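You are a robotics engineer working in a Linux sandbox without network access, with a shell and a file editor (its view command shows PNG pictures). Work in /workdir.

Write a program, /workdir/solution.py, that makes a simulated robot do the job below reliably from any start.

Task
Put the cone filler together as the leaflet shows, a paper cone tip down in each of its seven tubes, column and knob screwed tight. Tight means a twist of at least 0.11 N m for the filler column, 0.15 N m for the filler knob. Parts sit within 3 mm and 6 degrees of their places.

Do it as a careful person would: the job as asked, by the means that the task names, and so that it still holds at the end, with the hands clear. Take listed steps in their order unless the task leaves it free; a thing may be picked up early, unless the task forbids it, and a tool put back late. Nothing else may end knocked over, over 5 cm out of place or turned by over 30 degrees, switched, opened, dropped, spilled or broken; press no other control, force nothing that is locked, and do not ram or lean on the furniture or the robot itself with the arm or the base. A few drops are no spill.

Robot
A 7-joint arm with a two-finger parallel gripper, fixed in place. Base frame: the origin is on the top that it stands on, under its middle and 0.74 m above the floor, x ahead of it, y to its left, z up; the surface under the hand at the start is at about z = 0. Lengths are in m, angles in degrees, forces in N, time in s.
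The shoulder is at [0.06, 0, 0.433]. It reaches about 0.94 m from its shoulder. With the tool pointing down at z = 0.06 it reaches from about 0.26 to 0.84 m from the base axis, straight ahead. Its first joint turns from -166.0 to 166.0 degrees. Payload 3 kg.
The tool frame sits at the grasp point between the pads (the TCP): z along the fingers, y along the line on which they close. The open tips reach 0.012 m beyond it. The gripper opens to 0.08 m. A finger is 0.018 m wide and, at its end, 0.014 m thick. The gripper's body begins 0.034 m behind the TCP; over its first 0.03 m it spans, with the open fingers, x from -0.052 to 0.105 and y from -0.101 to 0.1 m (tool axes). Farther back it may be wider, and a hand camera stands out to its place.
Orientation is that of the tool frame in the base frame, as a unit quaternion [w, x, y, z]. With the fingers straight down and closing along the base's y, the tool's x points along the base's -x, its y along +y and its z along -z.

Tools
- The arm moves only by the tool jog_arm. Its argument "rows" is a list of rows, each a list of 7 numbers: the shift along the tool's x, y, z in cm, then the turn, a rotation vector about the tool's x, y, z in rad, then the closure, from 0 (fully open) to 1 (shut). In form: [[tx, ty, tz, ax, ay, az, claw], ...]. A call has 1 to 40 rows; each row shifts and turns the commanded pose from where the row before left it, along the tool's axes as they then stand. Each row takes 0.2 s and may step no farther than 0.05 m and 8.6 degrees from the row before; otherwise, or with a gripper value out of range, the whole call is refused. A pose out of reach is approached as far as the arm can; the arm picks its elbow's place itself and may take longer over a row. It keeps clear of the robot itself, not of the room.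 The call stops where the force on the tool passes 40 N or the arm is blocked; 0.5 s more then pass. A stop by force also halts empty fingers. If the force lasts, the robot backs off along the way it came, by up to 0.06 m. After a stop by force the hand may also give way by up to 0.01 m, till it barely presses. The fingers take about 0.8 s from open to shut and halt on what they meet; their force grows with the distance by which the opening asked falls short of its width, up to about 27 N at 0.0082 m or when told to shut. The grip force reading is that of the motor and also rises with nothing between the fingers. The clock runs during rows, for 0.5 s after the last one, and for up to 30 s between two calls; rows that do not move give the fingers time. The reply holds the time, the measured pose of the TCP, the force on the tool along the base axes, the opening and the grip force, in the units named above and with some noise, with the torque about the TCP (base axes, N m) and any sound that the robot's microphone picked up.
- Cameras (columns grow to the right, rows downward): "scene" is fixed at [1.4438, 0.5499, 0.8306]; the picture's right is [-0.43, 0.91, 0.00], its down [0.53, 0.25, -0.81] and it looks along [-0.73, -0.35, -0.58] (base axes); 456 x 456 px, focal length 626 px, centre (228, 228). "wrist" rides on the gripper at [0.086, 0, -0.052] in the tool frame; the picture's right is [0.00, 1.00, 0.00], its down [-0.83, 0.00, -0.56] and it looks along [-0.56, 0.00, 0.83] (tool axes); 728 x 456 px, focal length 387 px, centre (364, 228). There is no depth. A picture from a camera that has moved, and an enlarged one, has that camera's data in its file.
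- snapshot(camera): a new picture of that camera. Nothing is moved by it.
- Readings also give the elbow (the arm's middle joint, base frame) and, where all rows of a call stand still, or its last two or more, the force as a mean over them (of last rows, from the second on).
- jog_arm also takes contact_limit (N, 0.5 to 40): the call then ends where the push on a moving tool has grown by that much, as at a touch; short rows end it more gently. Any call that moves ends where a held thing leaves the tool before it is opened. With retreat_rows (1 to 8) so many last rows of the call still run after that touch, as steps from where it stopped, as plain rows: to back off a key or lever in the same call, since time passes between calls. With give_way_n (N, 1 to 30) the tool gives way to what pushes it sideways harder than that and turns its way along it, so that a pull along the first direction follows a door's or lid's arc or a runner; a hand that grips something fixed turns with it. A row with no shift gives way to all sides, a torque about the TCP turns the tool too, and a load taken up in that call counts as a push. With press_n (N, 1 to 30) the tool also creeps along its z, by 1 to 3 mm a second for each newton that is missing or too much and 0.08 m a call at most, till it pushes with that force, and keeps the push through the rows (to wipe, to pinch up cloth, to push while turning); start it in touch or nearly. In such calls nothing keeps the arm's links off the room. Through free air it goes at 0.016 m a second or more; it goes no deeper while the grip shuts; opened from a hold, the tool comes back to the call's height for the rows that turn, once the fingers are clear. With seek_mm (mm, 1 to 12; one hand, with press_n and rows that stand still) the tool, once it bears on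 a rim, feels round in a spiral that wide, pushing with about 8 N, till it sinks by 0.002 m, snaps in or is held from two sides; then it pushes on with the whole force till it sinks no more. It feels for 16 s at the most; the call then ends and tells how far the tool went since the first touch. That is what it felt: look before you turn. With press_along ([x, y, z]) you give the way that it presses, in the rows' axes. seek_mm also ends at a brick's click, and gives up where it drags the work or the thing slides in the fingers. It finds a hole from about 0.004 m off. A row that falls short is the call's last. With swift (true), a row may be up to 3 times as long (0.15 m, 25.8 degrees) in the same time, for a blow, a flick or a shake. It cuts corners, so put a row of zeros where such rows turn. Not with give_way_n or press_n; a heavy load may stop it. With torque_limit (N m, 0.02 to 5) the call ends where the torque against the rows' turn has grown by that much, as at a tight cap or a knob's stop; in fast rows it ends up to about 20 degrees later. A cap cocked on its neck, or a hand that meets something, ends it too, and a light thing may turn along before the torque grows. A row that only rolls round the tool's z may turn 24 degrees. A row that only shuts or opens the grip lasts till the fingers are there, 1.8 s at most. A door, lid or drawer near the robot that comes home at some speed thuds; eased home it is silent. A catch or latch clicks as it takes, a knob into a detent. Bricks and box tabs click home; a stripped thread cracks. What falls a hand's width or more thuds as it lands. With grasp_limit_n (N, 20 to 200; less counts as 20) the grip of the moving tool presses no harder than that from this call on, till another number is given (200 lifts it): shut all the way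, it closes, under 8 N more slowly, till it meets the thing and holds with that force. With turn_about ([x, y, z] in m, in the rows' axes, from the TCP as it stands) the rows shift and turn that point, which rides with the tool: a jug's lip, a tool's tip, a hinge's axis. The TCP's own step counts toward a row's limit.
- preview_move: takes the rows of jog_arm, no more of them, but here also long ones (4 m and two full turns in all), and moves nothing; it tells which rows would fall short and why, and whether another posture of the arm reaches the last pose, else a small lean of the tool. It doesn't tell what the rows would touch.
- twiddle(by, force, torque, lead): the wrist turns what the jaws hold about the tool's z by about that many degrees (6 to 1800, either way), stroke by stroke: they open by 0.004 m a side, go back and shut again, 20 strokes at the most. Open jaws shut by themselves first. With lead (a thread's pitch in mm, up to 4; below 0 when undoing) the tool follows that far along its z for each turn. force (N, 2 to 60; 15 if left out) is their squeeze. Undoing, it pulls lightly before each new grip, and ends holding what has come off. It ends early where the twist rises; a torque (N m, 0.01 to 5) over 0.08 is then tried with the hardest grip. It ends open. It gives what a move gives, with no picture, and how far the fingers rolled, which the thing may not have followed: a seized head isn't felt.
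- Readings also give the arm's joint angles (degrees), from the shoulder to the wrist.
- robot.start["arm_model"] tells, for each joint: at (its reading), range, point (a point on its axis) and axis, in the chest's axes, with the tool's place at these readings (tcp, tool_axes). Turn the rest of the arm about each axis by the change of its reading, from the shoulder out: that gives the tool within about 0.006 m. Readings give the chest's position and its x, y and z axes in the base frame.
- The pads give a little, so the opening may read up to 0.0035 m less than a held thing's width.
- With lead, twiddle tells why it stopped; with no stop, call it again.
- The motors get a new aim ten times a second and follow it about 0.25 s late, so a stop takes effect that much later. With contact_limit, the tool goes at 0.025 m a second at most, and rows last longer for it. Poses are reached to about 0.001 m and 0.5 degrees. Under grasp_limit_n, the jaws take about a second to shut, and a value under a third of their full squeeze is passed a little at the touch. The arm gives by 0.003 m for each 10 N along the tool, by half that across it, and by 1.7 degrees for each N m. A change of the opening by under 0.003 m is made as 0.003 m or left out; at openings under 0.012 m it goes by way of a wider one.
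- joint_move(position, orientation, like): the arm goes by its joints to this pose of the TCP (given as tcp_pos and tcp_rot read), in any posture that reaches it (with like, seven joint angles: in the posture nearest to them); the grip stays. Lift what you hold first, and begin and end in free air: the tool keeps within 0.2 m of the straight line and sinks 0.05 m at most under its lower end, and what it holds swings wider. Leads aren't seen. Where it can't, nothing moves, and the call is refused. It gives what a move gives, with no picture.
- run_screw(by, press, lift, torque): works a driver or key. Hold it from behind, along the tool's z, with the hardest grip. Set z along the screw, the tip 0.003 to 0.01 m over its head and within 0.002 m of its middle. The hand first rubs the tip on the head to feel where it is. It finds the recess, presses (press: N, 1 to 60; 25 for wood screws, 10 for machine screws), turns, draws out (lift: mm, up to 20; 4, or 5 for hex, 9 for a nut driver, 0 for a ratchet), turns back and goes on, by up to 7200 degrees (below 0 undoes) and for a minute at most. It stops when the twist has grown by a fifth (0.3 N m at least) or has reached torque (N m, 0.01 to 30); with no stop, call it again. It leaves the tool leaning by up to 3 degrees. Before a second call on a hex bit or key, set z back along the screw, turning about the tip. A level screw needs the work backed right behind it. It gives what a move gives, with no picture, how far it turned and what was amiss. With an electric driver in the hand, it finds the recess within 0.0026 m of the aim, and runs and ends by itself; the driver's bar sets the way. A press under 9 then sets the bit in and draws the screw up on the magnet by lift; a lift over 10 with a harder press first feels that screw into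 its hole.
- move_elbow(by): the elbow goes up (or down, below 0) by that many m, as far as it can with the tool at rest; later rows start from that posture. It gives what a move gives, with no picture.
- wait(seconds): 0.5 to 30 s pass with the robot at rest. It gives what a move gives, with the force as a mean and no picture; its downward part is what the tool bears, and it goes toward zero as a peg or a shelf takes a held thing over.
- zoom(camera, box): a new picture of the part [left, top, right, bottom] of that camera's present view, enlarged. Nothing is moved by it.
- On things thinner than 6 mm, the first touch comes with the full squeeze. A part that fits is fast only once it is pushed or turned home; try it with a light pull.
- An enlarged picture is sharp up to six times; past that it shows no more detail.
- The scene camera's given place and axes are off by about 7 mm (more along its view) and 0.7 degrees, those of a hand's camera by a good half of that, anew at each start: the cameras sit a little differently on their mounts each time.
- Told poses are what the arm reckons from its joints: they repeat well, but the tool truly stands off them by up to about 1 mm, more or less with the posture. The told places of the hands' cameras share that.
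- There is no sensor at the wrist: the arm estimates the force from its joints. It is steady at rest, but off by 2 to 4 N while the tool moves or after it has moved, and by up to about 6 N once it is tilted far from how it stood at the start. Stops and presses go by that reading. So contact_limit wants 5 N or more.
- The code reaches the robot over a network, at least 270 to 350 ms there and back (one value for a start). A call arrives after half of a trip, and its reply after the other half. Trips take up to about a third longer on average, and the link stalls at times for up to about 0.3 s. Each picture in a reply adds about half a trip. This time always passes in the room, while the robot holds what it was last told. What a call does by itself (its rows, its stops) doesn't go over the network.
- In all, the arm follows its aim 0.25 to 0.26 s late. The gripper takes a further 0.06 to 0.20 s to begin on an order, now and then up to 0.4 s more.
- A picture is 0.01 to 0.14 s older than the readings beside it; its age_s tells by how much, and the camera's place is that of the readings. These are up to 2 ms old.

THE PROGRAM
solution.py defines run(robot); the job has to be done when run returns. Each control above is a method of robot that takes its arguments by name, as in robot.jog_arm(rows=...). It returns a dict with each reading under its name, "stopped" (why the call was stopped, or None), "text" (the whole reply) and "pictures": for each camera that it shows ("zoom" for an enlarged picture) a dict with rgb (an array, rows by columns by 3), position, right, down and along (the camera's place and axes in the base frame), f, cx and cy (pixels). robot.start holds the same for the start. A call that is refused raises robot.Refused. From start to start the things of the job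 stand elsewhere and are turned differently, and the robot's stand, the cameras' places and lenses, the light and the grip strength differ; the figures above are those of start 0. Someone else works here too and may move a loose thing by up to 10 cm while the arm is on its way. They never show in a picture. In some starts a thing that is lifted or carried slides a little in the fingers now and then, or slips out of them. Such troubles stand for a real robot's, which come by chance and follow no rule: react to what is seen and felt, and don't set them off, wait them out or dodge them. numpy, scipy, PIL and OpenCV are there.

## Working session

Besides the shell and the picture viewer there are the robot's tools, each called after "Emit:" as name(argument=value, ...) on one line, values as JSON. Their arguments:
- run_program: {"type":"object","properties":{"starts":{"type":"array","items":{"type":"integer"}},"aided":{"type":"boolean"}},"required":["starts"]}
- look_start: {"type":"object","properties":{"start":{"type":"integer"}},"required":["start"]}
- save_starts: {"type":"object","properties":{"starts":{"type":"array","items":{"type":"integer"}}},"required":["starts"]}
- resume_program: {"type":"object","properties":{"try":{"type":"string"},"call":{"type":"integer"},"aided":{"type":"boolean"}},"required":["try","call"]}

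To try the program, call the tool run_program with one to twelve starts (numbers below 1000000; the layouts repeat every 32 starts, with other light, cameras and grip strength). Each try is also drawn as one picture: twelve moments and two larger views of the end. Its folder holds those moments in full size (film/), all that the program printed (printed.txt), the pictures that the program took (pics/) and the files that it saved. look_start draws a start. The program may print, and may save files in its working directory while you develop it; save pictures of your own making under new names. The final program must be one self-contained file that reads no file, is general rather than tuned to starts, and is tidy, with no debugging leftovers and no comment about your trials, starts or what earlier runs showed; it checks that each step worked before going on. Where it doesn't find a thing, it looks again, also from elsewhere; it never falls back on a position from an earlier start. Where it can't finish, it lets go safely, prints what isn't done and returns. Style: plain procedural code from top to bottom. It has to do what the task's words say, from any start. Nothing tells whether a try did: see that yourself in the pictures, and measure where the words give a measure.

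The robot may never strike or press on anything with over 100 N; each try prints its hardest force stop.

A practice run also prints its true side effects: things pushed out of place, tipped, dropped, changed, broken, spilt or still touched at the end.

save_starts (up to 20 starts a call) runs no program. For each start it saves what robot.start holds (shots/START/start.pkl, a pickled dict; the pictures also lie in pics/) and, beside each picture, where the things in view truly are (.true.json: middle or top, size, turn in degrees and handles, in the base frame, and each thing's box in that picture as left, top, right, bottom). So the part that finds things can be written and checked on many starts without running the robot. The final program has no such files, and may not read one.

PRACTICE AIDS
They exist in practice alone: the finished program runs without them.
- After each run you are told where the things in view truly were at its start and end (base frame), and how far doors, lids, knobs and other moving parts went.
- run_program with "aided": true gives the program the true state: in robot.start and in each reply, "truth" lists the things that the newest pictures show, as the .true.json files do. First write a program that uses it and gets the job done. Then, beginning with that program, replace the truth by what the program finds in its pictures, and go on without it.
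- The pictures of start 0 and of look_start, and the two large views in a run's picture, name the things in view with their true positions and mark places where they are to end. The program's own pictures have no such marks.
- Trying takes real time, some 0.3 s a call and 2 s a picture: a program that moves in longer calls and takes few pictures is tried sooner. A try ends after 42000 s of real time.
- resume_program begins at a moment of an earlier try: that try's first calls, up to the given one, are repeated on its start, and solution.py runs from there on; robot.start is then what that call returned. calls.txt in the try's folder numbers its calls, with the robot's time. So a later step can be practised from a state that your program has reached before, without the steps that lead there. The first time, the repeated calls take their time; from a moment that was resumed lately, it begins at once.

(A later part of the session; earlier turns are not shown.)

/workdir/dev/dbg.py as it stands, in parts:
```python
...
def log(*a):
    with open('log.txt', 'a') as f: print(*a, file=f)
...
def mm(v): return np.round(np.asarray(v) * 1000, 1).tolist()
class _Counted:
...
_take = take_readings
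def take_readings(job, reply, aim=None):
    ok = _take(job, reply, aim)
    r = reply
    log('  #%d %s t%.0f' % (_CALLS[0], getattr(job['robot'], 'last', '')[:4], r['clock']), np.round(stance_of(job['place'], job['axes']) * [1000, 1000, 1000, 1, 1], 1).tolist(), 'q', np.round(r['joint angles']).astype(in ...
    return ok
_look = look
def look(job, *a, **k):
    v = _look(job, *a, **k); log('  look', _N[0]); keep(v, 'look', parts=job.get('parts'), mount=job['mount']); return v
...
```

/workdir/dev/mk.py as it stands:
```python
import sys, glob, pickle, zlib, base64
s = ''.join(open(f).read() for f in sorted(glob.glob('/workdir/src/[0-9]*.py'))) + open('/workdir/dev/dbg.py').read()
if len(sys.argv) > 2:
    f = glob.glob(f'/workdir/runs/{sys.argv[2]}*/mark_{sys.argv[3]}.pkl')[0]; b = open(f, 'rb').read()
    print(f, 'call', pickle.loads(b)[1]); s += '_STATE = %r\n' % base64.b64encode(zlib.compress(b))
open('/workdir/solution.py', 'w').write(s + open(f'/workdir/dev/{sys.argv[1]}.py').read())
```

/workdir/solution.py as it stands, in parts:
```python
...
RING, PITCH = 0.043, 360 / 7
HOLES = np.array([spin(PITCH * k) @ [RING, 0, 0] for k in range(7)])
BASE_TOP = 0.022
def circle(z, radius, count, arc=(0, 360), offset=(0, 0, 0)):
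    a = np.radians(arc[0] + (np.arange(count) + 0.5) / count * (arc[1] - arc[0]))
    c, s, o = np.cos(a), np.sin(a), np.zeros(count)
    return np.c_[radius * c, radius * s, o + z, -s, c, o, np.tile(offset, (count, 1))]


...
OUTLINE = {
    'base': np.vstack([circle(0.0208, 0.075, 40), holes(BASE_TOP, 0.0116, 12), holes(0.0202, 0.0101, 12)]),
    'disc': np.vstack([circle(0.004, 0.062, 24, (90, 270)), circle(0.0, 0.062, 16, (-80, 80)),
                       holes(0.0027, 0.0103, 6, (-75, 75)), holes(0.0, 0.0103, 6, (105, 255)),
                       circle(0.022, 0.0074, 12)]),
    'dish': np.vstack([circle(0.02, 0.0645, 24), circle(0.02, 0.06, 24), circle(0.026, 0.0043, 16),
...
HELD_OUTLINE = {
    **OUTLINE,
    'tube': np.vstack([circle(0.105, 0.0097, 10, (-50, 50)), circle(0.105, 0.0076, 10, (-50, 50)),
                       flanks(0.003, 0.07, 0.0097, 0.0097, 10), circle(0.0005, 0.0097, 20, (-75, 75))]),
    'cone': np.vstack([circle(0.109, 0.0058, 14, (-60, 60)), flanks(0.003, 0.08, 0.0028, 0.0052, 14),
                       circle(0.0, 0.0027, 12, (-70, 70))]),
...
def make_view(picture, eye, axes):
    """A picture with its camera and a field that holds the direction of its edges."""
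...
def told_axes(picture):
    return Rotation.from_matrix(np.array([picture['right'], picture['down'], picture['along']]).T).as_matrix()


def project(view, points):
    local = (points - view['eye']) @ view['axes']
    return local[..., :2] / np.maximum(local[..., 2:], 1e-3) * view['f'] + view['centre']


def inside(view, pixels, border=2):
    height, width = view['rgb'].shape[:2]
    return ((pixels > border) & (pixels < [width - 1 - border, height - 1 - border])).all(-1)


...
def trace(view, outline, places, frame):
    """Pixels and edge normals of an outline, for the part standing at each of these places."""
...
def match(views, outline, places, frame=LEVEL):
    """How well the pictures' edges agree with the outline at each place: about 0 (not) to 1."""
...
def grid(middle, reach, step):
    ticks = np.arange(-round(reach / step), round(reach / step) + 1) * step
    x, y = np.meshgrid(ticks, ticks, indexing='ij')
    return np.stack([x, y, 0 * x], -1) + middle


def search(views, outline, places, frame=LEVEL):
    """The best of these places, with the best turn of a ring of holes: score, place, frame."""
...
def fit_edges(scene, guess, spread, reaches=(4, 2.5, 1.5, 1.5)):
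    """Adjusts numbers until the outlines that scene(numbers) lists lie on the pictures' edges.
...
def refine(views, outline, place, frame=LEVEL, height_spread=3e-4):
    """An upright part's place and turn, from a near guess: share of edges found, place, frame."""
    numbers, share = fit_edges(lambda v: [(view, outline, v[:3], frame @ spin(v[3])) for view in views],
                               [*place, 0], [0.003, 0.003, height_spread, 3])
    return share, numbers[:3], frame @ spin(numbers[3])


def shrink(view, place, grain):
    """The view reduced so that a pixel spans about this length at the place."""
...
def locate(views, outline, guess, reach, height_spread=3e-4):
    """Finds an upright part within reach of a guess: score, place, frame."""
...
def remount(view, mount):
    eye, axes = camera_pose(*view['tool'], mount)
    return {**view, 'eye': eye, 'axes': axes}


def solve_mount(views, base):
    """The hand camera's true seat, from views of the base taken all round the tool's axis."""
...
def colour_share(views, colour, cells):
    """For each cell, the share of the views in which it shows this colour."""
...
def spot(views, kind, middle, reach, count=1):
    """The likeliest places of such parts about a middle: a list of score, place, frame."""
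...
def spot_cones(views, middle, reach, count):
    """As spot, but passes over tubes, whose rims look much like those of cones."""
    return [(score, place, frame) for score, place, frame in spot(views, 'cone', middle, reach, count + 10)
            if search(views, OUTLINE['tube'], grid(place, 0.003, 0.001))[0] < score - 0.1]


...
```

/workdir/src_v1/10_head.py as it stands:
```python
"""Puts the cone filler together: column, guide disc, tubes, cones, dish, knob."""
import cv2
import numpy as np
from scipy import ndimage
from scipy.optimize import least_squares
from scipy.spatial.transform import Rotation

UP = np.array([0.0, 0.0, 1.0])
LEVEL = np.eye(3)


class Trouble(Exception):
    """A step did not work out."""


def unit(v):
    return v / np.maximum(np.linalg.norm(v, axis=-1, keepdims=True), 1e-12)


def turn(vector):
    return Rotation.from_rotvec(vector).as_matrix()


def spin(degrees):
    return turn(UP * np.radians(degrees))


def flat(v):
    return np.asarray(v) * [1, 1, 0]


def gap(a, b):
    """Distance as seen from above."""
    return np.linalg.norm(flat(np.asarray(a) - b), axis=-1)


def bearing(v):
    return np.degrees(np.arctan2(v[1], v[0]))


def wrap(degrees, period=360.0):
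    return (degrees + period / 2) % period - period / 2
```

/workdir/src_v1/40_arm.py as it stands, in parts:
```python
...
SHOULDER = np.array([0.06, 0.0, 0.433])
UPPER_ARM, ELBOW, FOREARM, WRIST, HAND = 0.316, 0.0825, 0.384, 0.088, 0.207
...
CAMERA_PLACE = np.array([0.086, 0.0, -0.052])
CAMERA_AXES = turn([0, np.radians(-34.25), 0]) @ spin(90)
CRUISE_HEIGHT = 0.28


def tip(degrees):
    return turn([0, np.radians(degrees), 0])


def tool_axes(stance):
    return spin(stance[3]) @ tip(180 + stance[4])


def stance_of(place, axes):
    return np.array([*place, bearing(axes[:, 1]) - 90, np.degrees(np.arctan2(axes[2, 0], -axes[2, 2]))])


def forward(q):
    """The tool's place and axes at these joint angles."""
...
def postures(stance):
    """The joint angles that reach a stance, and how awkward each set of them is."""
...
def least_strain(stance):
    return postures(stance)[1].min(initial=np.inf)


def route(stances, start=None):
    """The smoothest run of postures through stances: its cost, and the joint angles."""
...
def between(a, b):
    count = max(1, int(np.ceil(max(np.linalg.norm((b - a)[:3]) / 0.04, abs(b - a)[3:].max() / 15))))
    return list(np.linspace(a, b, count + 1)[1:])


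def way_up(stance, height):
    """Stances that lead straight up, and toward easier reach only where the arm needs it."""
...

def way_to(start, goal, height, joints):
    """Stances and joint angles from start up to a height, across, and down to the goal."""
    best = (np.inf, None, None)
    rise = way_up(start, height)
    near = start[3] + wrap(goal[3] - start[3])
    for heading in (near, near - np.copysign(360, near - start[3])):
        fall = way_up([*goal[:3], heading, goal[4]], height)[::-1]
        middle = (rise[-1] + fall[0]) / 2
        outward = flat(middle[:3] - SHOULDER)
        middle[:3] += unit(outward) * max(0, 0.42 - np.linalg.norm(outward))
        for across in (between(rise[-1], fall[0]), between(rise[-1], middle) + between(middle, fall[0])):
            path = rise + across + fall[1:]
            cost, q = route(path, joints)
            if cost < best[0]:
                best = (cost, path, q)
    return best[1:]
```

```bash
cd /workdir; python3 - <<'EOF'
def sub(f, a, b):
    s = open(f).read(); assert a in s, (f, a); open(f, 'w').write(s.replace(a, b))
s = open('src/40_arm.py').read()
s = s[:s.index('def way_to')].rstrip() + '\n'
s = s.replace("CRUISE_HEIGHT = 0.28\n", "")
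open('src/40_arm.py', 'w').write(s)
EOF
git mv 2>/dev/null; mv src/55_room.py src/45_room.py
cat > src/45_room.py <<'EOF'


# ---------------------------------------------------------------- room for the hand

# Radius and height of the cylinders that make up each part, and of the holder round a slim one.
BULK = {'base': [(0.075, BASE_TOP)], 'disc': [(0.062, 0.004), (0.015, 0.022)],
        'dish': [(0.0645, 0.02), (0.015, 0.026)], 'knob': [(0.016, 0.025)],
        'column': [(0.012, 0.04), (0.007, 0.093), (0.004, 0.13)], 'tube': [(0.0095, 0.105)], 'cone': [(0.006, 0.109)]}
HOLDER = (0.04, 0.028)
SLIM = ('column', 'tube', 'cone')
# Boxes in the tool's frame, as least and most x, y (mirrored) and z.
HAND_BOXES = np.array([[[-0.024, 0, -0.05], [0.024, 0.102, -0.034]], [[-0.033, 0, -0.11], [0.033, 0.102, -0.045]],
                       [[-0.053, 0, -0.11], [0, 0.024, -0.034]], [[0, 0, -0.11], [0.11, 0.065, -0.036]],
                       [[-0.06, 0, -0.26], [0.06, 0.06, -0.1]]])
FINGER_BOXES = np.array([[[-0.009, 0, -0.004], [0.009, 0.015, 0.012]], [[-0.0105, 0, -0.034], [0.0105, 0.026, -0.004]]])


def pillar(place, radius, top):
    """Points on an upright cylinder that reaches from the table to a height."""
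    rings = [(z, radius) for z in np.arange(top, 0, -0.012)] + [(top, r) for r in np.arange(radius - 0.012, 0, -0.012)]
    return np.vstack([circle(z, r, max(8, int(r * 700)))[:, :3] for z, r in rings]) + flat(place)


def robot_stand():
    x, y, z = np.meshgrid(np.arange(-0.2, 0.151, 0.014), np.arange(-0.14, 0.21, 0.014), [0.02, 0.06, 0.1])
    return np.vstack([np.c_[x.ravel(), y.ravel(), z.ravel()], pillar(SHOULDER, 0.075, 0.5)])


def obstacles(job, but=()):
    """Points on all that stands about, but for some parts."""
    points = [job['fixed']]
    for part in job['parts']:
        if part['state'] != 'held' and not any(part is other for other in but):
            points += [pillar(part['place'], radius, part['place'][2] + height) for radius, height in BULK[part['kind']]]
        if part['kind'] in SLIM and part['state'] == 'loose':
            points.append(pillar(part['place'], *HOLDER))
    return np.vstack(points)


def around(points, place):
    return points[gap(points, place) < 0.3]


def box_gap(points, boxes):
    beyond = np.maximum(boxes[:, None, 0] - points, points - boxes[:, None, 1])
    return (np.linalg.norm(np.maximum(beyond, 0), axis=2) + np.minimum(beyond.max(2), 0)).min(initial=1.0)


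def hand_room(place, axes, opening, points):
    """How far the hand's body, and how far the fingers, are from the points and the table."""
    local = (points - place) @ axes
    local[:, 1] = abs(local[:, 1])
    lowest = place[2] + (HAND_BOXES * axes[2]).min(1).sum(1).min()
    return min(box_gap(local, HAND_BOXES), lowest), box_gap(local, FINGER_BOXES + [0, opening / 2, 0])


def crowding(stance, opening, points):
    """A cost that soars as the hand, the fingers or the wrist come near the points or the table."""
    q, strain = postures(stance)
    if not len(q):
        return np.inf
    axes, roll = tool_axes(stance), np.radians(q[strain.argmin(), 6])
    wrist = stance[:3] + axes @ [WRIST * np.cos(roll), -WRIST * np.sin(roll), -HAND]
    hand, fingers = hand_room(stance[:3], axes, opening, points)
    hand = min(hand, wrist[2] - 0.075, np.linalg.norm(points - wrist, axis=1).min(initial=1.0) - 0.075)
    return strain.min() + sum(3 * np.exp(-room / 0.012) + 30 * np.exp(-room / 0.002) for room in (hand, fingers))


def leeway(job, place, axes, points):
    """How far the hand at a pose, with what it holds, is from the points."""
    points = points[np.linalg.norm(points - place, axis=1) < 0.25]
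    room = min(hand_room(place, axes, job['reply']['gripper_width'], points))
    if job['held']:
        foot, frame = held_pose(job, (place, axes))
        local, bulk = (points - foot) @ frame, BULK[job['held']['kind']]
        beyond = np.maximum([gap(local, 0) - bulk[0][0], np.maximum(-local[:, 2], local[:, 2] - bulk[-1][1])], 0)
        room = min(room, np.hypot(*beyond).min(initial=1.0))
    return room


def held_pose(job, tool=None):
    """Place and frame of the part in the hand."""
    place, axes = tool or (job['place'], job['axes'])
    return place + axes @ job['held']['offset'], axes @ job['held']['turn']
EOF
cat > src/50_motion.py <<'EOF'


# ---------------------------------------------------------------- moving
# The job's state is one dict: the robot, its last readings, its aim, and all that was found.

CRUISE_HEIGHT = 0.185


def take_readings(job, reply, aim=None):
    """Notes a reply. The aim is kept where the arm got there, else it is where the arm is."""
    w, x, y, z = reply['tcp_rot']
    job['reply'] = reply
    job['place'], job['axes'] = np.array(reply['tcp_pos'], float), Rotation.from_quat([x, y, z, w]).as_matrix()
    arrived = (aim is not None and not reply['stopped'] and np.linalg.norm(aim[0] - job['place']) < 0.003
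               and Rotation.from_matrix(aim[1].T @ job['axes']).magnitude() < 0.03)
    job['aim'] = aim if arrived else (job['place'], job['axes'])
    if job['held'] and ('left the tool' in str(reply['stopped']) or reply['gripper_width'] < 0.002):
        lose(job)
    return arrived


def lose(job):
    part, job['held'] = job['held'], None
    job['parts'] = [other for other in job['parts'] if other is not part]
    raise Trouble(f"the {part['kind']} slipped out of the fingers")


def move(job, place, axes=None, step=0.03, **options):
    """Goes straight to a pose; tells whether it got there."""
    start, start_axes = job['aim']
    axes = start_axes if axes is None else axes
    twist = Rotation.from_matrix(start_axes.T @ axes).as_rotvec()
    count = int(np.clip(np.ceil(max(np.linalg.norm(place - start) / step, np.linalg.norm(twist) / 0.13)), 1, 40))
    rows = [[*((start_axes @ turn(twist * k / count)).T @ (place - start) * 100 / count), *(twist / count), job['claw']]
            for k in range(count)]
    return take_readings(job, job['robot'].jog_arm(rows=np.array(rows).tolist(), **options), (np.array(place), axes))


def rise(job, height):
    return move(job, job['aim'][0] + UP * height, step=0.015)


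def set_jaws(job, opening):
    """Drives the jaws to an opening; returns the one that they reached."""
    job['claw'] = float(np.clip(1 - opening / 0.08, 0, 1))
    take_readings(job, job['robot'].jog_arm(rows=[[0] * 6 + [job['claw']]]), job['aim'])
    return job['reply']['gripper_width']


def way_to(job, goal, height, points):
    """Stances and joint angles up to a height (or higher, to clear the points), across, and down to the goal."""
    start, best = stance_of(*job['aim']), (np.inf, None, None)
    near = start[3] + wrap(goal[3] - start[3])
    for extra in (0, 0.05, 0.1, 0.16):
        if best[0] < extra * 200:
            break
        up = way_up(start, height + extra)
        for heading in (near, near - np.copysign(360, near - start[3])):
            down = way_up([*goal[:3], heading, goal[4]], height + extra)[::-1]
            middle = (up[-1] + down[0]) / 2
            outward = flat(middle[:3] - SHOULDER)
            middle[:3] += unit(outward) * max(0, 0.42 - np.linalg.norm(outward))
            for across in (between(up[-1], down[0]), between(up[-1], middle) + between(middle, down[0])):
                path = up + across + down[1:]
                cost, q = route(path, job['reply']['joint angles'])
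                cost += extra * 200
                if cost < best[0]:
                    rooms = np.array([leeway(job, s[:3], tool_axes(s), points) for s in path])
                    cost += (100 * np.exp(-np.maximum(rooms[1:-1], -0.01) / 0.006)).sum()
                if cost < best[0]:
                    best = (cost, path, q)
    log('way', round(best[0], 1), best[1] and round(max(s[2] for s in best[1]), 3), best[1] and mm(min(leeway(job, s[:3], tool_axes(s), points) for s in best[1])))
    return best[1:]


def follow(job, path, joints, points):
    """Runs along a route by joint moves, each as long as stays close to it or well clear of the points."""
    def is_safe(a, b):
        for k in range(a + 1, b):
            place, axes = forward(joints[a] + (k - a) / (b - a) * (joints[b] - joints[a]))
            end = place + 0.1 * axes[:, 2]
            line = np.array([s[:3] + 0.1 * tool_axes(s)[:, 2] for s in np.linspace(path[k - 1], path[k + 1], 9)])
            astray = np.linalg.norm(line - end, axis=1).min()
            if astray > 0.006 and (astray > 0.08 or end[2] < line[:, 2].min() - 0.015 or place[2] < CRUISE_HEIGHT - 0.02
                                   or leeway(job, place, axes, points) < 0.02):
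                return False
        return True

    at = 0
    while at < len(path) - 1:
        to = next(k for k in range(len(path) - 1, at, -1) if is_safe(at, k))
        place, axes = path[to][:3], tool_axes(path[to])
        try:
            reply = job['robot'].joint_move(position=place.tolist(), like=joints[to].tolist(),
                                            orientation=np.roll(Rotation.from_matrix(axes).as_quat(), 1).tolist())
        except job['robot'].Refused:
            if not move(job, place, axes):
                return False
        else:
            if not take_readings(job, reply, (place, axes)):
                return False
        at = to
    return True


def travel(job, goal, height=None):
    """Goes to a stance by way of a height; tells whether it got there."""
    if least_strain(goal) == np.inf:
        return False
    if height is None:
        height = CRUISE_HEIGHT + (np.linalg.norm(job['held']['offset']) if job['held'] else 0.015)
    points = obstacles(job)
    path, joints = way_to(job, goal, height, points)
    return path is not None and follow(job, path, joints, points)


def camera_pose(place, axes, mount):
    """Where the hand camera is; mount is its shift and turn from the told seat."""
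    return place + axes @ (CAMERA_PLACE + mount[:3]), axes @ turn(mount[3:]) @ CAMERA_AXES


def facing(target, heading, lean, distance):
    """The stance in which the hand camera has the target in its middle."""
    axes = tool_axes([0, 0, 0, heading, lean])
    return np.array([*(target - axes @ (CAMERA_AXES[:, 2] * distance + CAMERA_PLACE)), heading, lean])


def look(job, at=None, enlarge=1.0):
    """A hand camera view, enlarged about a point if one is given. It is blind behind the fingers."""
    if at is None:
        picture = job['robot'].snapshot(camera='wrist')['pictures']['wrist']
    else:
        lens = job['robot'].start['pictures']['wrist']
        half = np.array([lens['cx'], lens['cy']])
        eye, axes = camera_pose(job['place'], job['axes'], job['mount'])
        middle = project({'eye': eye, 'axes': axes, 'f': lens['f'], 'centre': half}, at)
        middle = np.clip(middle, half / enlarge, 2 * half - half / enlarge)
        box = np.r_[middle - half / enlarge, middle + half / enlarge]
        picture = job['robot'].zoom(camera='wrist', box=box.tolist())['pictures']['zoom']
    place, axes = job['place'], told_axes(picture) @ CAMERA_AXES.T
    corners = np.array([corner for box in FINGER_BOXES for corner in itertools.product(*box.T)])
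    corners[:, 1] += job['reply']['gripper_width'] / 2 + 0.001
    fingers = [place + (corners * [1, side, 1]) @ axes.T for side in (-1, 1)]
    return {**make_view(picture, *camera_pose(place, axes, job['mount']), fingers), 'tool': (place, axes)}


def past_held(job, view):
    """The view, also blind behind the part in the hand."""
    foot, frame = held_pose(job, view['tool'])
    bulk = BULK[job['held']['kind']]
    hull = np.vstack([circle(z, radius + 0.001, 24)[:, :3] for radius, top in bulk for z in (0, top)])
    cx, cy = view['centre'] + 0.5
    return make_view({**view, 'cx': cx, 'cy': cy}, view['eye'], view['axes'], view['blind'] + [foot + hull @ frame.T])
EOF
sed -i 's/^import cv2$/import itertools\n\nimport cv2/' src/10_head.py
cat > src/70_work.py <<'EOF'


def clutter(views, middle, parts):
    """Points on whatever else covers the table, taken to rise from its edge as steeply as the leaflet."""
    cells = grid(flat(middle), 0.6, 0.01)
    bare = ndimage.binary_opening(colour_share(views, 'table', cells) > 0.1, np.ones((3, 3)))
    if not bare.any():
        raise Trouble('the table was not made out')
    corners = cv2.convexHull(np.argwhere(bare)[:, ::-1].astype(np.int32))
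    covered = (cv2.fillConvexPoly(np.zeros(bare.shape, np.uint8), corners, 1) > 0) & ~bare
    for part in parts:
        covered &= gap(cells, part['place']) > 0.015 + (HOLDER if part['kind'] in SLIM else BULK[part['kind']][0])[0]
    heights = np.minimum(ndimage.distance_transform_edt(ndimage.binary_opening(covered, np.ones((3, 3)))) * 0.02, 0.26)
    return (cells + heights[..., None] * UP)[heights > 0]


# ---------------------------------------------------------------- looking the table over

COUNT = {'disc': 1, 'dish': 1, 'tube': 7, 'cone': 7, 'knob': 1, 'column': 1}
LIKELY = {'disc': 0.6, 'dish': 0.55, 'tube': 0.42, 'cone': 0.42, 'knob': 0.7, 'column': 0.35}


def scene_view(picture):
    return make_view(picture, np.array(picture['position'], float), told_axes(picture))


def overviews(job, middle):
    """Views from high above that cover the table about a middle."""
    out = unit(flat(middle - SHOULDER))
    views = []
    for ahead, aside, heading, lean in ((0.2, 0.08, 0, 15), (0.02, -0.08, 0, 28), (0.02, 0.1, 180, 34), (-0.12, -0.05, 180, 18)):
        target = flat(middle) + ahead * out + aside * np.cross(UP, out)
        if travel(job, facing(target, bearing(out) + heading, lean, 0.58), 0.33):
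            views.append(look(job))
    return views


def closer_views(job, target, distance, count=2):
    """Views of a target from well apart, as far as the arm can take them."""
    points, radial, views, taken = obstacles(job), bearing(target - SHOULDER), [], []
    stances = [facing(target, radial + heading, lean, distance) for heading in range(-180, 180, 20) for lean in (10, 25, 40)]
    costs = [crowding(s, 0.08, around(points, s[:3])) + abs(s[4] - 25) / 8 for s in stances]
    for stance in (stances[k] for k in np.argsort(costs) if costs[k] < 25):
        if len(views) < count and all(abs(wrap(stance[3] - other)) > 50 for other in taken) and travel(job, stance):
            views.append(look(job))
            taken.append(stance[3])
    return views


def calibrate(job, base):
    """Circles over the base to learn how the hand camera sits; returns the views."""
    views, radial = [], bearing(base - SHOULDER)
    for height, enlarge, headings in ((0.125, 1.0, (180, 90, 0, -90)), (0.23, 1.7, (-90, 0, 90, 180))):
        for heading in headings:
            if travel(job, np.array([*base[:2], height, radial + heading, 0]), height if views else 0.28):
                views.append(look(job, base + UP * BASE_TOP, enlarge))
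    solved = solve_mount(views, base)
    if solved is None:
        raise Trouble('the hand camera could not be calibrated')
    job['mount'] = solved[0]
    return [remount(view, job['mount']) for view in views]


def parts_of(job, kind, state):
    return [part for part in job['parts'] if part['kind'] == kind and part['state'] == state]


def note_loose(job, views, kind, middle, reach):
    """Lists anew those parts of a kind that stand about loose."""
    job['parts'] = [part for part in job['parts'] if part['kind'] != kind or part['state'] != 'loose']
    count = COUNT[kind] - sum(part['kind'] == kind for part in job['parts'])
    if count:
        found = spot_cones(views, middle, reach, count) if kind == 'cone' else spot(views, kind, middle, reach, count + 3)
        found = [entry for entry in found if all(gap(entry[1], part['place']) > BULK[part['kind']][0][0] + 0.02
                                                 for part in job['parts'] if part['state'] != 'held')]
        log(kind, [round(float(e[0]), 2) for e in found], [mm(e[1][:2]) for e in found[:count]])
        job['parts'] += [{'kind': kind, 'place': place, 'frame': frame, 'state': 'loose'}
                         for score, place, frame in found[:count] if score > LIKELY[kind]]


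def take_stock(job, views, more=()):
    """Lists the loose parts and the clutter, with a closer look at the racks."""
    base = job['base']['place']
    job['parts'] = [part for part in job['parts'] if part['state'] != 'loose']
    for kind in COUNT:
        note_loose(job, views, kind, base, 0.5)
    job['fixed'] = np.vstack([clutter([*views, *more], base, job['parts']), robot_stand()])
    for kind in ('tube', 'cone'):
        if parts_of(job, kind, 'loose'):
            rack = np.median([part['place'] for part in parts_of(job, kind, 'loose')], axis=0)
            note_loose(job, closer_views(job, rack + UP * 0.07, 0.33) or views, kind, rack, 0.16)
    job['fixed'] = np.vstack([clutter([*views, *more], base, job['parts']), robot_stand()])


def survey(job):
    """Finds the base, calibrates the hand camera on it, and finds all else."""
    scene = scene_view(job['robot'].snapshot(camera='scene')['pictures']['scene'])
    found = spot([scene], 'base', SHOULDER, 0.75)
    views = overviews(job, found[0][1] if found else job['place'])
    found = sorted((entry for view in views for entry in spot([view], 'base', SHOULDER, 0.75)), key=lambda entry: -entry[0])
    if not found or found[0][0] < 0.5:
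        raise Trouble('the base was not found')
    close = calibrate(job, found[0][1])
    _, place, frame = locate(close, OUTLINE['base'], found[0][1], 0.025)
    job['base'] = {'kind': 'base', 'place': place, 'frame': frame, 'state': 'set'}
    job['parts'] = [job['base']]
    take_stock(job, [remount(view, job['mount']) for view in views], close + [scene])
EOF
cat > src/75_pick.py <<'EOF'


# ---------------------------------------------------------------- picking up

# Height of the grip over the part's foot, the part's width there, and the opening on the way in.
GRIP = {'column': (0.0975, 0.014, 0.03), 'disc': (0.0185, 0.03, 0.045), 'tube': (0.1, 0.019, 0.028),
        'cone': (0.092, 0.0115, 0.022), 'dish': (0.0245, 0.03, 0.045), 'knob': (0.02, 0.031, 0.044)}
# Height of the part's foot when it is let go on the filler, and the opening that lets it go.
RELEASE = {'column': (0.028, 0.024), 'disc': (0.103, 0.04), 'tube': (0.016, 0.024),
           'cone': (0.045, 0.02), 'dish': (0.117, 0.04), 'knob': (0.15, 0.044)}
SCREWED = ('column', 'knob')
LEANS = (0, 7, 14, 21, 28, 35, -7, -14)
ENLARGE = {'base': 1.0, 'disc': 1.0, 'dish': 1.0, 'column': 1.4, 'tube': 1.5, 'cone': 1.5, 'knob': 1.7}
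SURE = {'base': 0.45, 'disc': 0.5, 'dish': 0.5, 'column': 0.45, 'tube': 0.45, 'cone': 0.55, 'knob': 0.7}


def raised(stance, height):
    return stance + [0, 0, height, 0, 0]


def ranked_stances(points, place, opening, lean, headings=None, favourite=0):
    """Stances with the tool at a place, and their costs: the roomiest and easiest first."""
    radial, points = bearing(place - SHOULDER), around(points, place)
    headings = radial + np.arange(-180, 180, 12) if headings is None else headings
    stances = [np.array([*place, heading, lean]) for heading in headings]
    costs = [crowding(s, opening, points) + abs(wrap(s[3] - radial - favourite)) / (30 if favourite else 180) for s in stances]
    return [(costs[k], stances[k]) for k in np.argsort(costs) if costs[k] < np.inf]


def seat_stances(job, part, seat, place, lean, headings=None):
    """Stances in which to let a part go at its seat. The column is in the way of those beside it only."""
    kind = part['kind']
    points = obstacles(job, [part] + ([] if kind in ('tube', 'cone') else parts_of(job, 'column', 'set')))
    stances = ranked_stances(points, place, RELEASE[kind][1], lean, headings, 100 if kind in SCREWED else 0)
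    return stances


def grip_stances(job, part, seat):
    """Ways to take a part, with a lean that also suits its seat on the filler: the best first."""
    kind, options = part['kind'], []
    height, _, opening = GRIP[kind]
    points = obstacles(job, [part])
    for lean in LEANS:
        ends = seat_stances(job, part, seat, flat(seat) + UP * (RELEASE[kind][0] + height), lean)
        lift = 0 if kind in SLIM else 0.007 * np.sin(np.radians(abs(lean)))
        slant = max(lean / 12, -lean / 3) * (1 if kind in ('tube', 'cone') else 3)
        options += [(cost + ends[0][0] + slant + min(least_strain(raised(stance, 0.07)), 50), stance)
                    for cost, stance in ranked_stances(points, part['place'] + UP * (height + lift), opening, lean)[:5] if ends]
    options.sort(key=lambda option: option[0])
    log('grips', [(round(float(c), 1), s[3:].round().tolist()) for c, s in options[:3]])
    return [stance for _, stance in options]


def sight(job, part, reach, earlier=()):
    """Looks for a part close to where it was, with the help of earlier views; returns the view."""
    kind = part['kind']
    view = look(job, part['place'] + UP * (GRIP[kind][0] * 0.8), ENLARGE[kind])
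    score, place, frame = locate([view], OUTLINE[kind], part['place'], reach, 0.001)
    if earlier and gap(place, part['place']) < 0.003:
        _, place, frame = refine([view, *earlier], OUTLINE[kind], place, frame, 0.001)
    log('sight', kind, round(score, 2), mm(place - part['place']), mm(place))
    if score < SURE[kind] - (0.15 if earlier else 0):
        raise Trouble(f'the {kind} is not where it was')
    part['place'], part['frame'] = place, frame
    return view


def shut_on(job, kind):
    """Closes the jaws on a part: lightly on paper, else as hard as they can."""
    if kind == 'cone':
        for opening in (0.0105, 0.0101, 0.0097):
            reached = set_jaws(job, opening)
            if job['reply']['finger_force'] > 1.0:
                return reached
    else:
        reached = set_jaws(job, 0)
        if -0.004 < reached - GRIP[kind][1] < 0.003:
            return reached
    set_jaws(job, GRIP[kind][2])
    raise Trouble(f'the jaws missed the {kind}')


def pick_up(job, part, seat):
    kind = part['kind']
    set_jaws(job, GRIP[kind][2])
    for stance in grip_stances(job, part, seat)[:6]:
        if travel(job, raised(stance, 0.07)):
            break
    else:
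        raise Trouble(f'the {kind} is out of reach')
    offset = stance[:3] - part['place']
    view = sight(job, part, 0.015)
    move(job, part['place'] + UP * (BULK[kind][-1][1] + 0.024))
    sight(job, part, 0.003, [view])
    if not any(move(job, part['place'] + offset, step=0.004, contact_limit=8) for _ in range(2)):
        raise Trouble(f'the hand met something on its way down to the {kind}')
    width = shut_on(job, kind)
    if kind in SLIM:
        job['fixed'] = np.vstack([job['fixed'], pillar(part['place'], *HOLDER)])
    part.update(state='held', width=width, offset=job['axes'].T @ (part['place'] - job['place']) * [1, 0, 1],
                turn=job['axes'].T @ part['frame'])
    job['held'] = part
    move(job, job['aim'][0] + UP * 0.035, step=0.01)


def check_hold(job):
    """Looks how the part lies in the fingers, where it may have slid; returns the view past it."""
    held, view = job['held'], look(job)
    outline, (place, axes) = HELD_OUTLINE[held['kind']], view['tool']
    coarse = shrink(view, place, 0.0005)
    best = before = match([coarse], outline, *held_pose(job, view['tool']))[0]
    start, start_turn, spread = held['offset'], held['turn'], [0.0003, 0.0003, 0.0004, 0.005, 0.02, 0.01]
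    aside, along = (a.ravel() for a in np.meshgrid(np.arange(-0.01, 0.0101, 0.001), np.arange(-0.015, 0.03, 0.001)))
    for pitch in np.arange(-24, 25, 1.5):
        frame = tip(pitch) @ start_turn
        offsets = tip(pitch) @ start + np.outer(aside, np.cross([0, 1, 0], frame[:, 2])) - np.outer(along, frame[:, 2])
        scores = match([coarse], outline, place + offsets @ axes.T, axes @ frame) - abs(aside) * 10 - abs(pitch) * 0.004
        if scores.max() > max(best, before + 0.12):
            best, held['offset'], held['turn'] = scores.max(), offsets[scores.argmax()], frame
            spread[0], spread[2] = 0.001, 0.001
    if held['kind'] == 'knob':
        spread[3:] = 0.002, 0.002, 0.002

    def pose(v):
        return v[:3] + turn(v[3:]) @ held['offset'], turn(v[3:]) @ held['turn']

    def scene(v):
        offset, frame = pose(v)
        return [(view, outline, place + axes @ offset, axes @ frame)]

    held['offset'], held['turn'] = pose(fit_edges(scene, np.zeros(6), spread, (5, 3, 2, 1.5))[0])
    score = match([coarse], outline, *held_pose(job, view['tool']))[0]
    log('held', held['kind'], 'before %.2f best %.2f final %.2f' % (before, best, score), 'moved', mm(held['offset'] - start), 'turned', np.degrees(Rotation.from_matrix(held['turn'] @ start_turn.T).as_rotvec()).round(1), 'offset', mm(held['offset']), 'SLID' * (best > before))
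    if held['kind'] == 'cone' and score < 0.45 and job['reply']['finger_force'] < 0.6:
        lose(job)
    return past_held(job, view)
EOF
cat > src/80_place.py <<'EOF'


# ---------------------------------------------------------------- putting in

# Height of each part's foot in the finished filler, and of the mouth that it has to find.
SEAT = {'column': BASE_TOP, 'disc': 0.062, 'tube': 0.01, 'cone': 0.0145, 'dish': 0.116, 'knob': 0.142}
MOUTH = {'column': 0.034, 'disc': 0.152, 'tube': 0.066, 'cone': 0.115, 'dish': 0.152, 'knob': 0.152}
# The twist that the screws are given, and the least that they then have to stand.
TWIST = {'column': (0.16, 0.125), 'knob': (0.22, 0.17)}
LEAD = 0.00125


def seat_of(job, kind, hole):
    base = job['base']
    return base['place'] + UP * SEAT[kind] + (0 if hole is None else base['frame'] @ HOLES[hole])


def lifted(outline, height):
    return outline + np.r_[0, 0, height, np.zeros(6)]


def held_lean(job):
    x, _, z = job['held']['turn'][:, 2]
    return np.degrees(np.arctan2(x, -z))


def holding(job, foot, heading):
    """The tool's pose that has the held part upright with its foot at a place."""
    axes = tool_axes([0, 0, 0, heading, held_lean(job)])
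    axes = turn(np.cross(axes @ job['held']['turn'][:, 2], UP)) @ axes
    return foot - axes @ job['held']['offset'], axes


def lined_up(job, frame):
    """The headings at which the held part's holes lie over those of a frame."""
    axes = holding(job, np.zeros(3), 0)[1]
    return bearing(frame[:, 0]) - bearing(axes @ job['held']['turn'][:, 0]) + np.arange(7) * PITCH


def carry(job, seat, height, frame=None):
    """Brings the held part upright to a height over a seat; returns the hand's heading."""
    part = job['held']
    place = flat(seat) + UP * holding(job, UP * RELEASE[part['kind']][0], 0)[0][2]
    options = seat_stances(job, part, seat, place, held_lean(job), None if frame is None else lined_up(job, frame))
    log('ends', [(round(float(c), 1), s[3:].round().tolist()) for c, s in options[:3]])
    for _, stance in options[:4]:
        if travel(job, stance_of(*holding(job, flat(seat) + UP * height, stance[3]))):
            return stance[3]
    raise Trouble(f"the {part['kind']} could not be brought to the filler")


def lower(job, foot, heading, step=0.003):
    """Lowers the held part until its foot is at a place or it meets something twice; returns what is left."""
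    for again in (True, False):
        if move(job, *holding(job, foot, heading), step=step, contact_limit=6):
            return 0.0
        if again:
            rise(job, 0.002)
    return held_pose(job)[0][2] - foot[2]


def feel_in(job):
    """Feels round with the held part for the hole under it."""
    take_readings(job, job['robot'].jog_arm(rows=[[0] * 6 + [job['claw']]] * 3, press_n=7, seek_mm=4,
                                            press_along=(job['axes'].T @ -UP).tolist()))


def sink(job, foot, heading, step=0.003):
    """Lowers the held part into a hole, and feels for it if it meets the rim; tells whether it went in."""
    if lower(job, foot, heading, step) < 0.002:
        return True
    feel_in(job)
    reached = held_pose(job)[0]
    log('FELT', mm(reached - foot))
    return reached[2] < foot[2] + 0.002 or lower(job, flat(reached) + UP * foot[2], heading, step) < 0.002


def find_mouth(job, view, kind, seat):
    """Where this view puts the way in to a seat, and the seat itself."""
    base = job['base']
    if kind in ('disc', 'dish'):
        outline = np.vstack([OUTLINE['base'][:40], lifted(OUTLINE['disc'][:40], SEAT['disc'])][:1 + (kind == 'dish')])
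        shown = inside(view, trace(view, outline, base['place'][None], LEVEL)[0]).mean()
        score = search([shrink(view, seat, 0.001)], outline, grid(base['place'], 0.002, 0.0005))[0] * 0.6 / np.clip(shown, 0.01, 0.6)
        log('filler seen', round(shown, 2), round(score, 2))
        if shown > 0.1 and score < 0.3:
            raise Trouble('the filler is not where it was')
        return flat(seat), flat(seat)
    mark = {'column': 'base', 'tube': 'disc', 'cone': 'tube', 'knob': 'dish'}[kind]
    guess = flat(seat if kind == 'cone' else base['place']) + UP * SEAT.get(mark, 0)
    score, place, frame = locate([view], OUTLINE[mark], guess, 0.005, 0.0007)
    log('mouth', mark, round(score, 2), mm(place - guess), round(wrap(bearing(frame[:, 0]) - bearing(base['frame'][:, 0]), PITCH), 1))
    if score < 0.3:
        raise Trouble('the filler is not where it was')
    seat = flat(seat + place - guess)
    mouths = flat(place) + HOLES @ frame.T
    return mouths[gap(mouths, seat).argmin()] if kind == 'tube' else seat, seat


def put_in(job, seat):
    """Brings the held part to its seat and sets it in; returns the hand's heading."""
    kind = job['held']['kind']
    frame = job['base']['frame'] if kind in ('disc', 'dish') else None
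    heading = carry(job, seat, 0.175, frame)
    for _ in range(3):
        for height in {'column': (0.08, 0.045), 'tube': (0.14, 0.078), 'cone': (0.13,)}.get(kind, (0.175,)):
            if lower(job, flat(seat) + UP * height, heading, 0.01) > 0.002:
                rise(job, 0.02)
            mouth, seat = find_mouth(job, check_hold(job), kind, seat)
        if frame is not None:
            heading += min(wrap(lined_up(job, frame) - heading), key=abs)
        move(job, *holding(job, mouth + UP * (MOUTH[kind] + 0.006), heading), contact_limit=8)
        if kind in SCREWED:
            if lower(job, mouth + UP * SEAT[kind], heading, 0.002) < MOUTH[kind] - SEAT[kind] + 0.003:
                feel_in(job)
                log('FOOT', mm(held_pose(job)[0] - mouth))
                if held_pose(job)[0][2] < RELEASE[kind][0] + 0.0025:
                    return heading
        elif sink(job, mouth + UP * (MOUTH[kind] - 0.01), heading):
            here = seat if kind == 'tube' else flat(held_pose(job)[0])
            log('sunk', sink(job, here + UP * RELEASE[kind][0], heading, 0.004))
            return heading
        rise(job, 0.015)
    raise Trouble(f'the {kind} would not go in')


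def let_go(job, place, state):
    part, job['held'] = job['held'], None
    part.update(state=state, place=place)
    set_jaws(job, RELEASE[part['kind']][1])
    return part


def start_thread(job):
    """Turns the held part a little about its own axis, pressing lightly, so that its thread takes."""
    down = job['axes'].T @ -UP
    rows = [[0, 0, 0, *(down * 0.13), job['claw']]] * 14
    take_readings(job, job['robot'].jog_arm(rows=np.array(rows).tolist(), press_n=4, press_along=down.tolist(),
                                            turn_about=job['held']['offset'].tolist()))


def stands_twist(job, twist):
    """Takes hold and turns on; tells whether the twist rose that high."""
    opening = job['reply']['gripper_width']
    set_jaws(job, 0)
    reply = job['robot'].jog_arm(rows=[[0, 0, 0, 0, 0, 0.035, 1]] * 25, torque_limit=twist)
    take_readings(job, reply)
    set_jaws(job, opening)
    return 'torque' in str(reply['stopped']) or 'twist' in str(reply['stopped'])


def screw_down(job, part, heading):
    """Turns a part that stands on its thread until it is tight."""
    kind, foot = part['kind'], part['place'].copy()
    axes, wanted, least = tool_axes([0, 0, 0, heading, 0]), *TWIST[kind]
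    for _ in range(6):
        move(job, foot + UP * (GRIP[kind][0] + 0.002), axes)
        move(job, foot + UP * GRIP[kind][0], axes, contact_limit=8)
        to_go = (foot[2] - SEAT[kind]) / LEAD * 360
        reply = job['robot'].twiddle(by=float(np.clip(to_go + 200, 300, 900)), force=60, torque=wanted, lead=LEAD * 1000)
        take_readings(job, reply)
        job['claw'] = 1 - reply['gripper_width'] / 0.08
        foot[2] = max(SEAT[kind], foot[2] - reply['fingers rolled'] / 360 * LEAD)
        if reply['stopped'] or to_go < 1:
            move(job, foot + UP * GRIP[kind][0], axes, contact_limit=8)
            if stands_twist(job, least):
                return
    raise Trouble(f'the {kind} did not come tight')


def check_seat(job, part, seat):
    """Draws the hand up and looks whether the part sits in its seat."""
    kind = part['kind']
    rise(job, 0.05 if kind in SLIM else 0.07)
    view = look(job, seat + UP * BULK[kind][-1][1] * 0.9, ENLARGE[kind])
    outline = OUTLINE[kind][:28] if kind == 'cone' else OUTLINE[kind]
    score, place, frame = locate([view], outline, seat, 0.004, 0.002)
    log('SEATED', kind, round(score, 2), mm(place - seat), round(wrap(bearing(frame[:, 0]) - bearing(job['base']['frame'][:, 0]), PITCH), 1))
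    if score < SURE[kind] - 0.1 or abs(place - seat).max() > 0.004:
        job['parts'] = [other for other in job['parts'] if other is not part]
        raise Trouble(f'the {kind} does not sit right')
    part['place'] = seat
    if kind == 'column':
        score, place, frame = locate([look(job)], OUTLINE['base'], job['base']['place'], 0.005)
        log('base', round(score, 2), mm(place - job['base']['place']), round(wrap(bearing(frame[:, 0]) - bearing(job['base']['frame'][:, 0]), PITCH), 1))
        job['base'].update(place=place, frame=frame)
EOF
cat > src/90_run.py <<'EOF'


# ---------------------------------------------------------------- the job

STEPS = [('column', None), ('disc', None), *(('tube', k) for k in range(7)), *(('cone', k) for k in range(7)),
         ('dish', None), ('knob', None)]


def fit_part(job, kind, hole):
    seat = seat_of(job, kind, hole)
    if not job['held']:
        loose = parts_of(job, kind, 'loose')
        if not loose:
            raise Trouble(f'no {kind} was found')
        pick_up(job, min(loose, key=lambda part: abs(gap(part['place'], SHOULDER) - 0.5)), seat)
    heading = put_in(job, seat)
    if kind in SCREWED:
        start_thread(job)
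    part = let_go(job, held_pose(job)[0], 'set')
    if kind in SCREWED:
        screw_down(job, part, heading)
    check_seat(job, part, seat)


def run(robot):
    job = {'robot': robot, 'claw': 0.0, 'mount': np.zeros(6), 'held': None, 'parts': [], 'fixed': robot_stand()}
    take_readings(job, robot.start)
    survey(job)
    for kind, hole in STEPS:
        fit_part(job, kind, hole)
EOF
cat > dev/y1.py <<'EOF'
def run(robot):
    job = {'robot': _Counted(robot), 'claw': 0.0, 'mount': np.zeros(6), 'held': None, 'parts': [], 'fixed': robot_stand()}
    take_readings(job, robot.start)
    survey(job); mark(job, 'survey')
    for kind, hole in STEPS:
        for attempt in range(3):
            log('STEP', kind, hole, attempt)
            try:
                fit_part(job, kind, hole); mark(job, '%s%s' % (kind, '' if hole is None else hole)); break
            except Trouble as t:
                log('TROUBLE', t); print(kind, hole, t); mark(job, 'trouble%d' % _CALLS[0])
                if job['held']: return
                set_jaws(job, max(0.03, job['reply']['gripper_width']))
                take_stock(job, overviews(job, job['base']['place']))
                mark(job, 'stock%d' % _CALLS[0])
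                if sum(p['kind'] == kind for p in job['parts']) < COUNT[kind]: print('missing'); return
        else: return
    print('done')
EOF
python3 - <<'EOF'
s=open('/workdir/dev/dbg.py').read()
s=s.replace('''    ok = _take(job, reply, aim)
    r = reply
''','''    r = reply
    try: ok = _take(job, reply, aim)
    except Trouble:
        log('  #%d LOST t%.0f' % (_CALLS[0], r['clock']), mm(job['place']), r['gripper_width'], r['stopped']); raise
''')
open('/workdir/dev/dbg.py','w').write(s)
EOF
python3 dev/mk.py y1; python3 -c "
import runpy; runpy.run_path('/workdir/solution.py')"; nproc; free -g
```

```text
2
               total        used        free      shared  buff/cache   available
Mem:               3           0           3           0           0           3
Swap:              0           0           0
```

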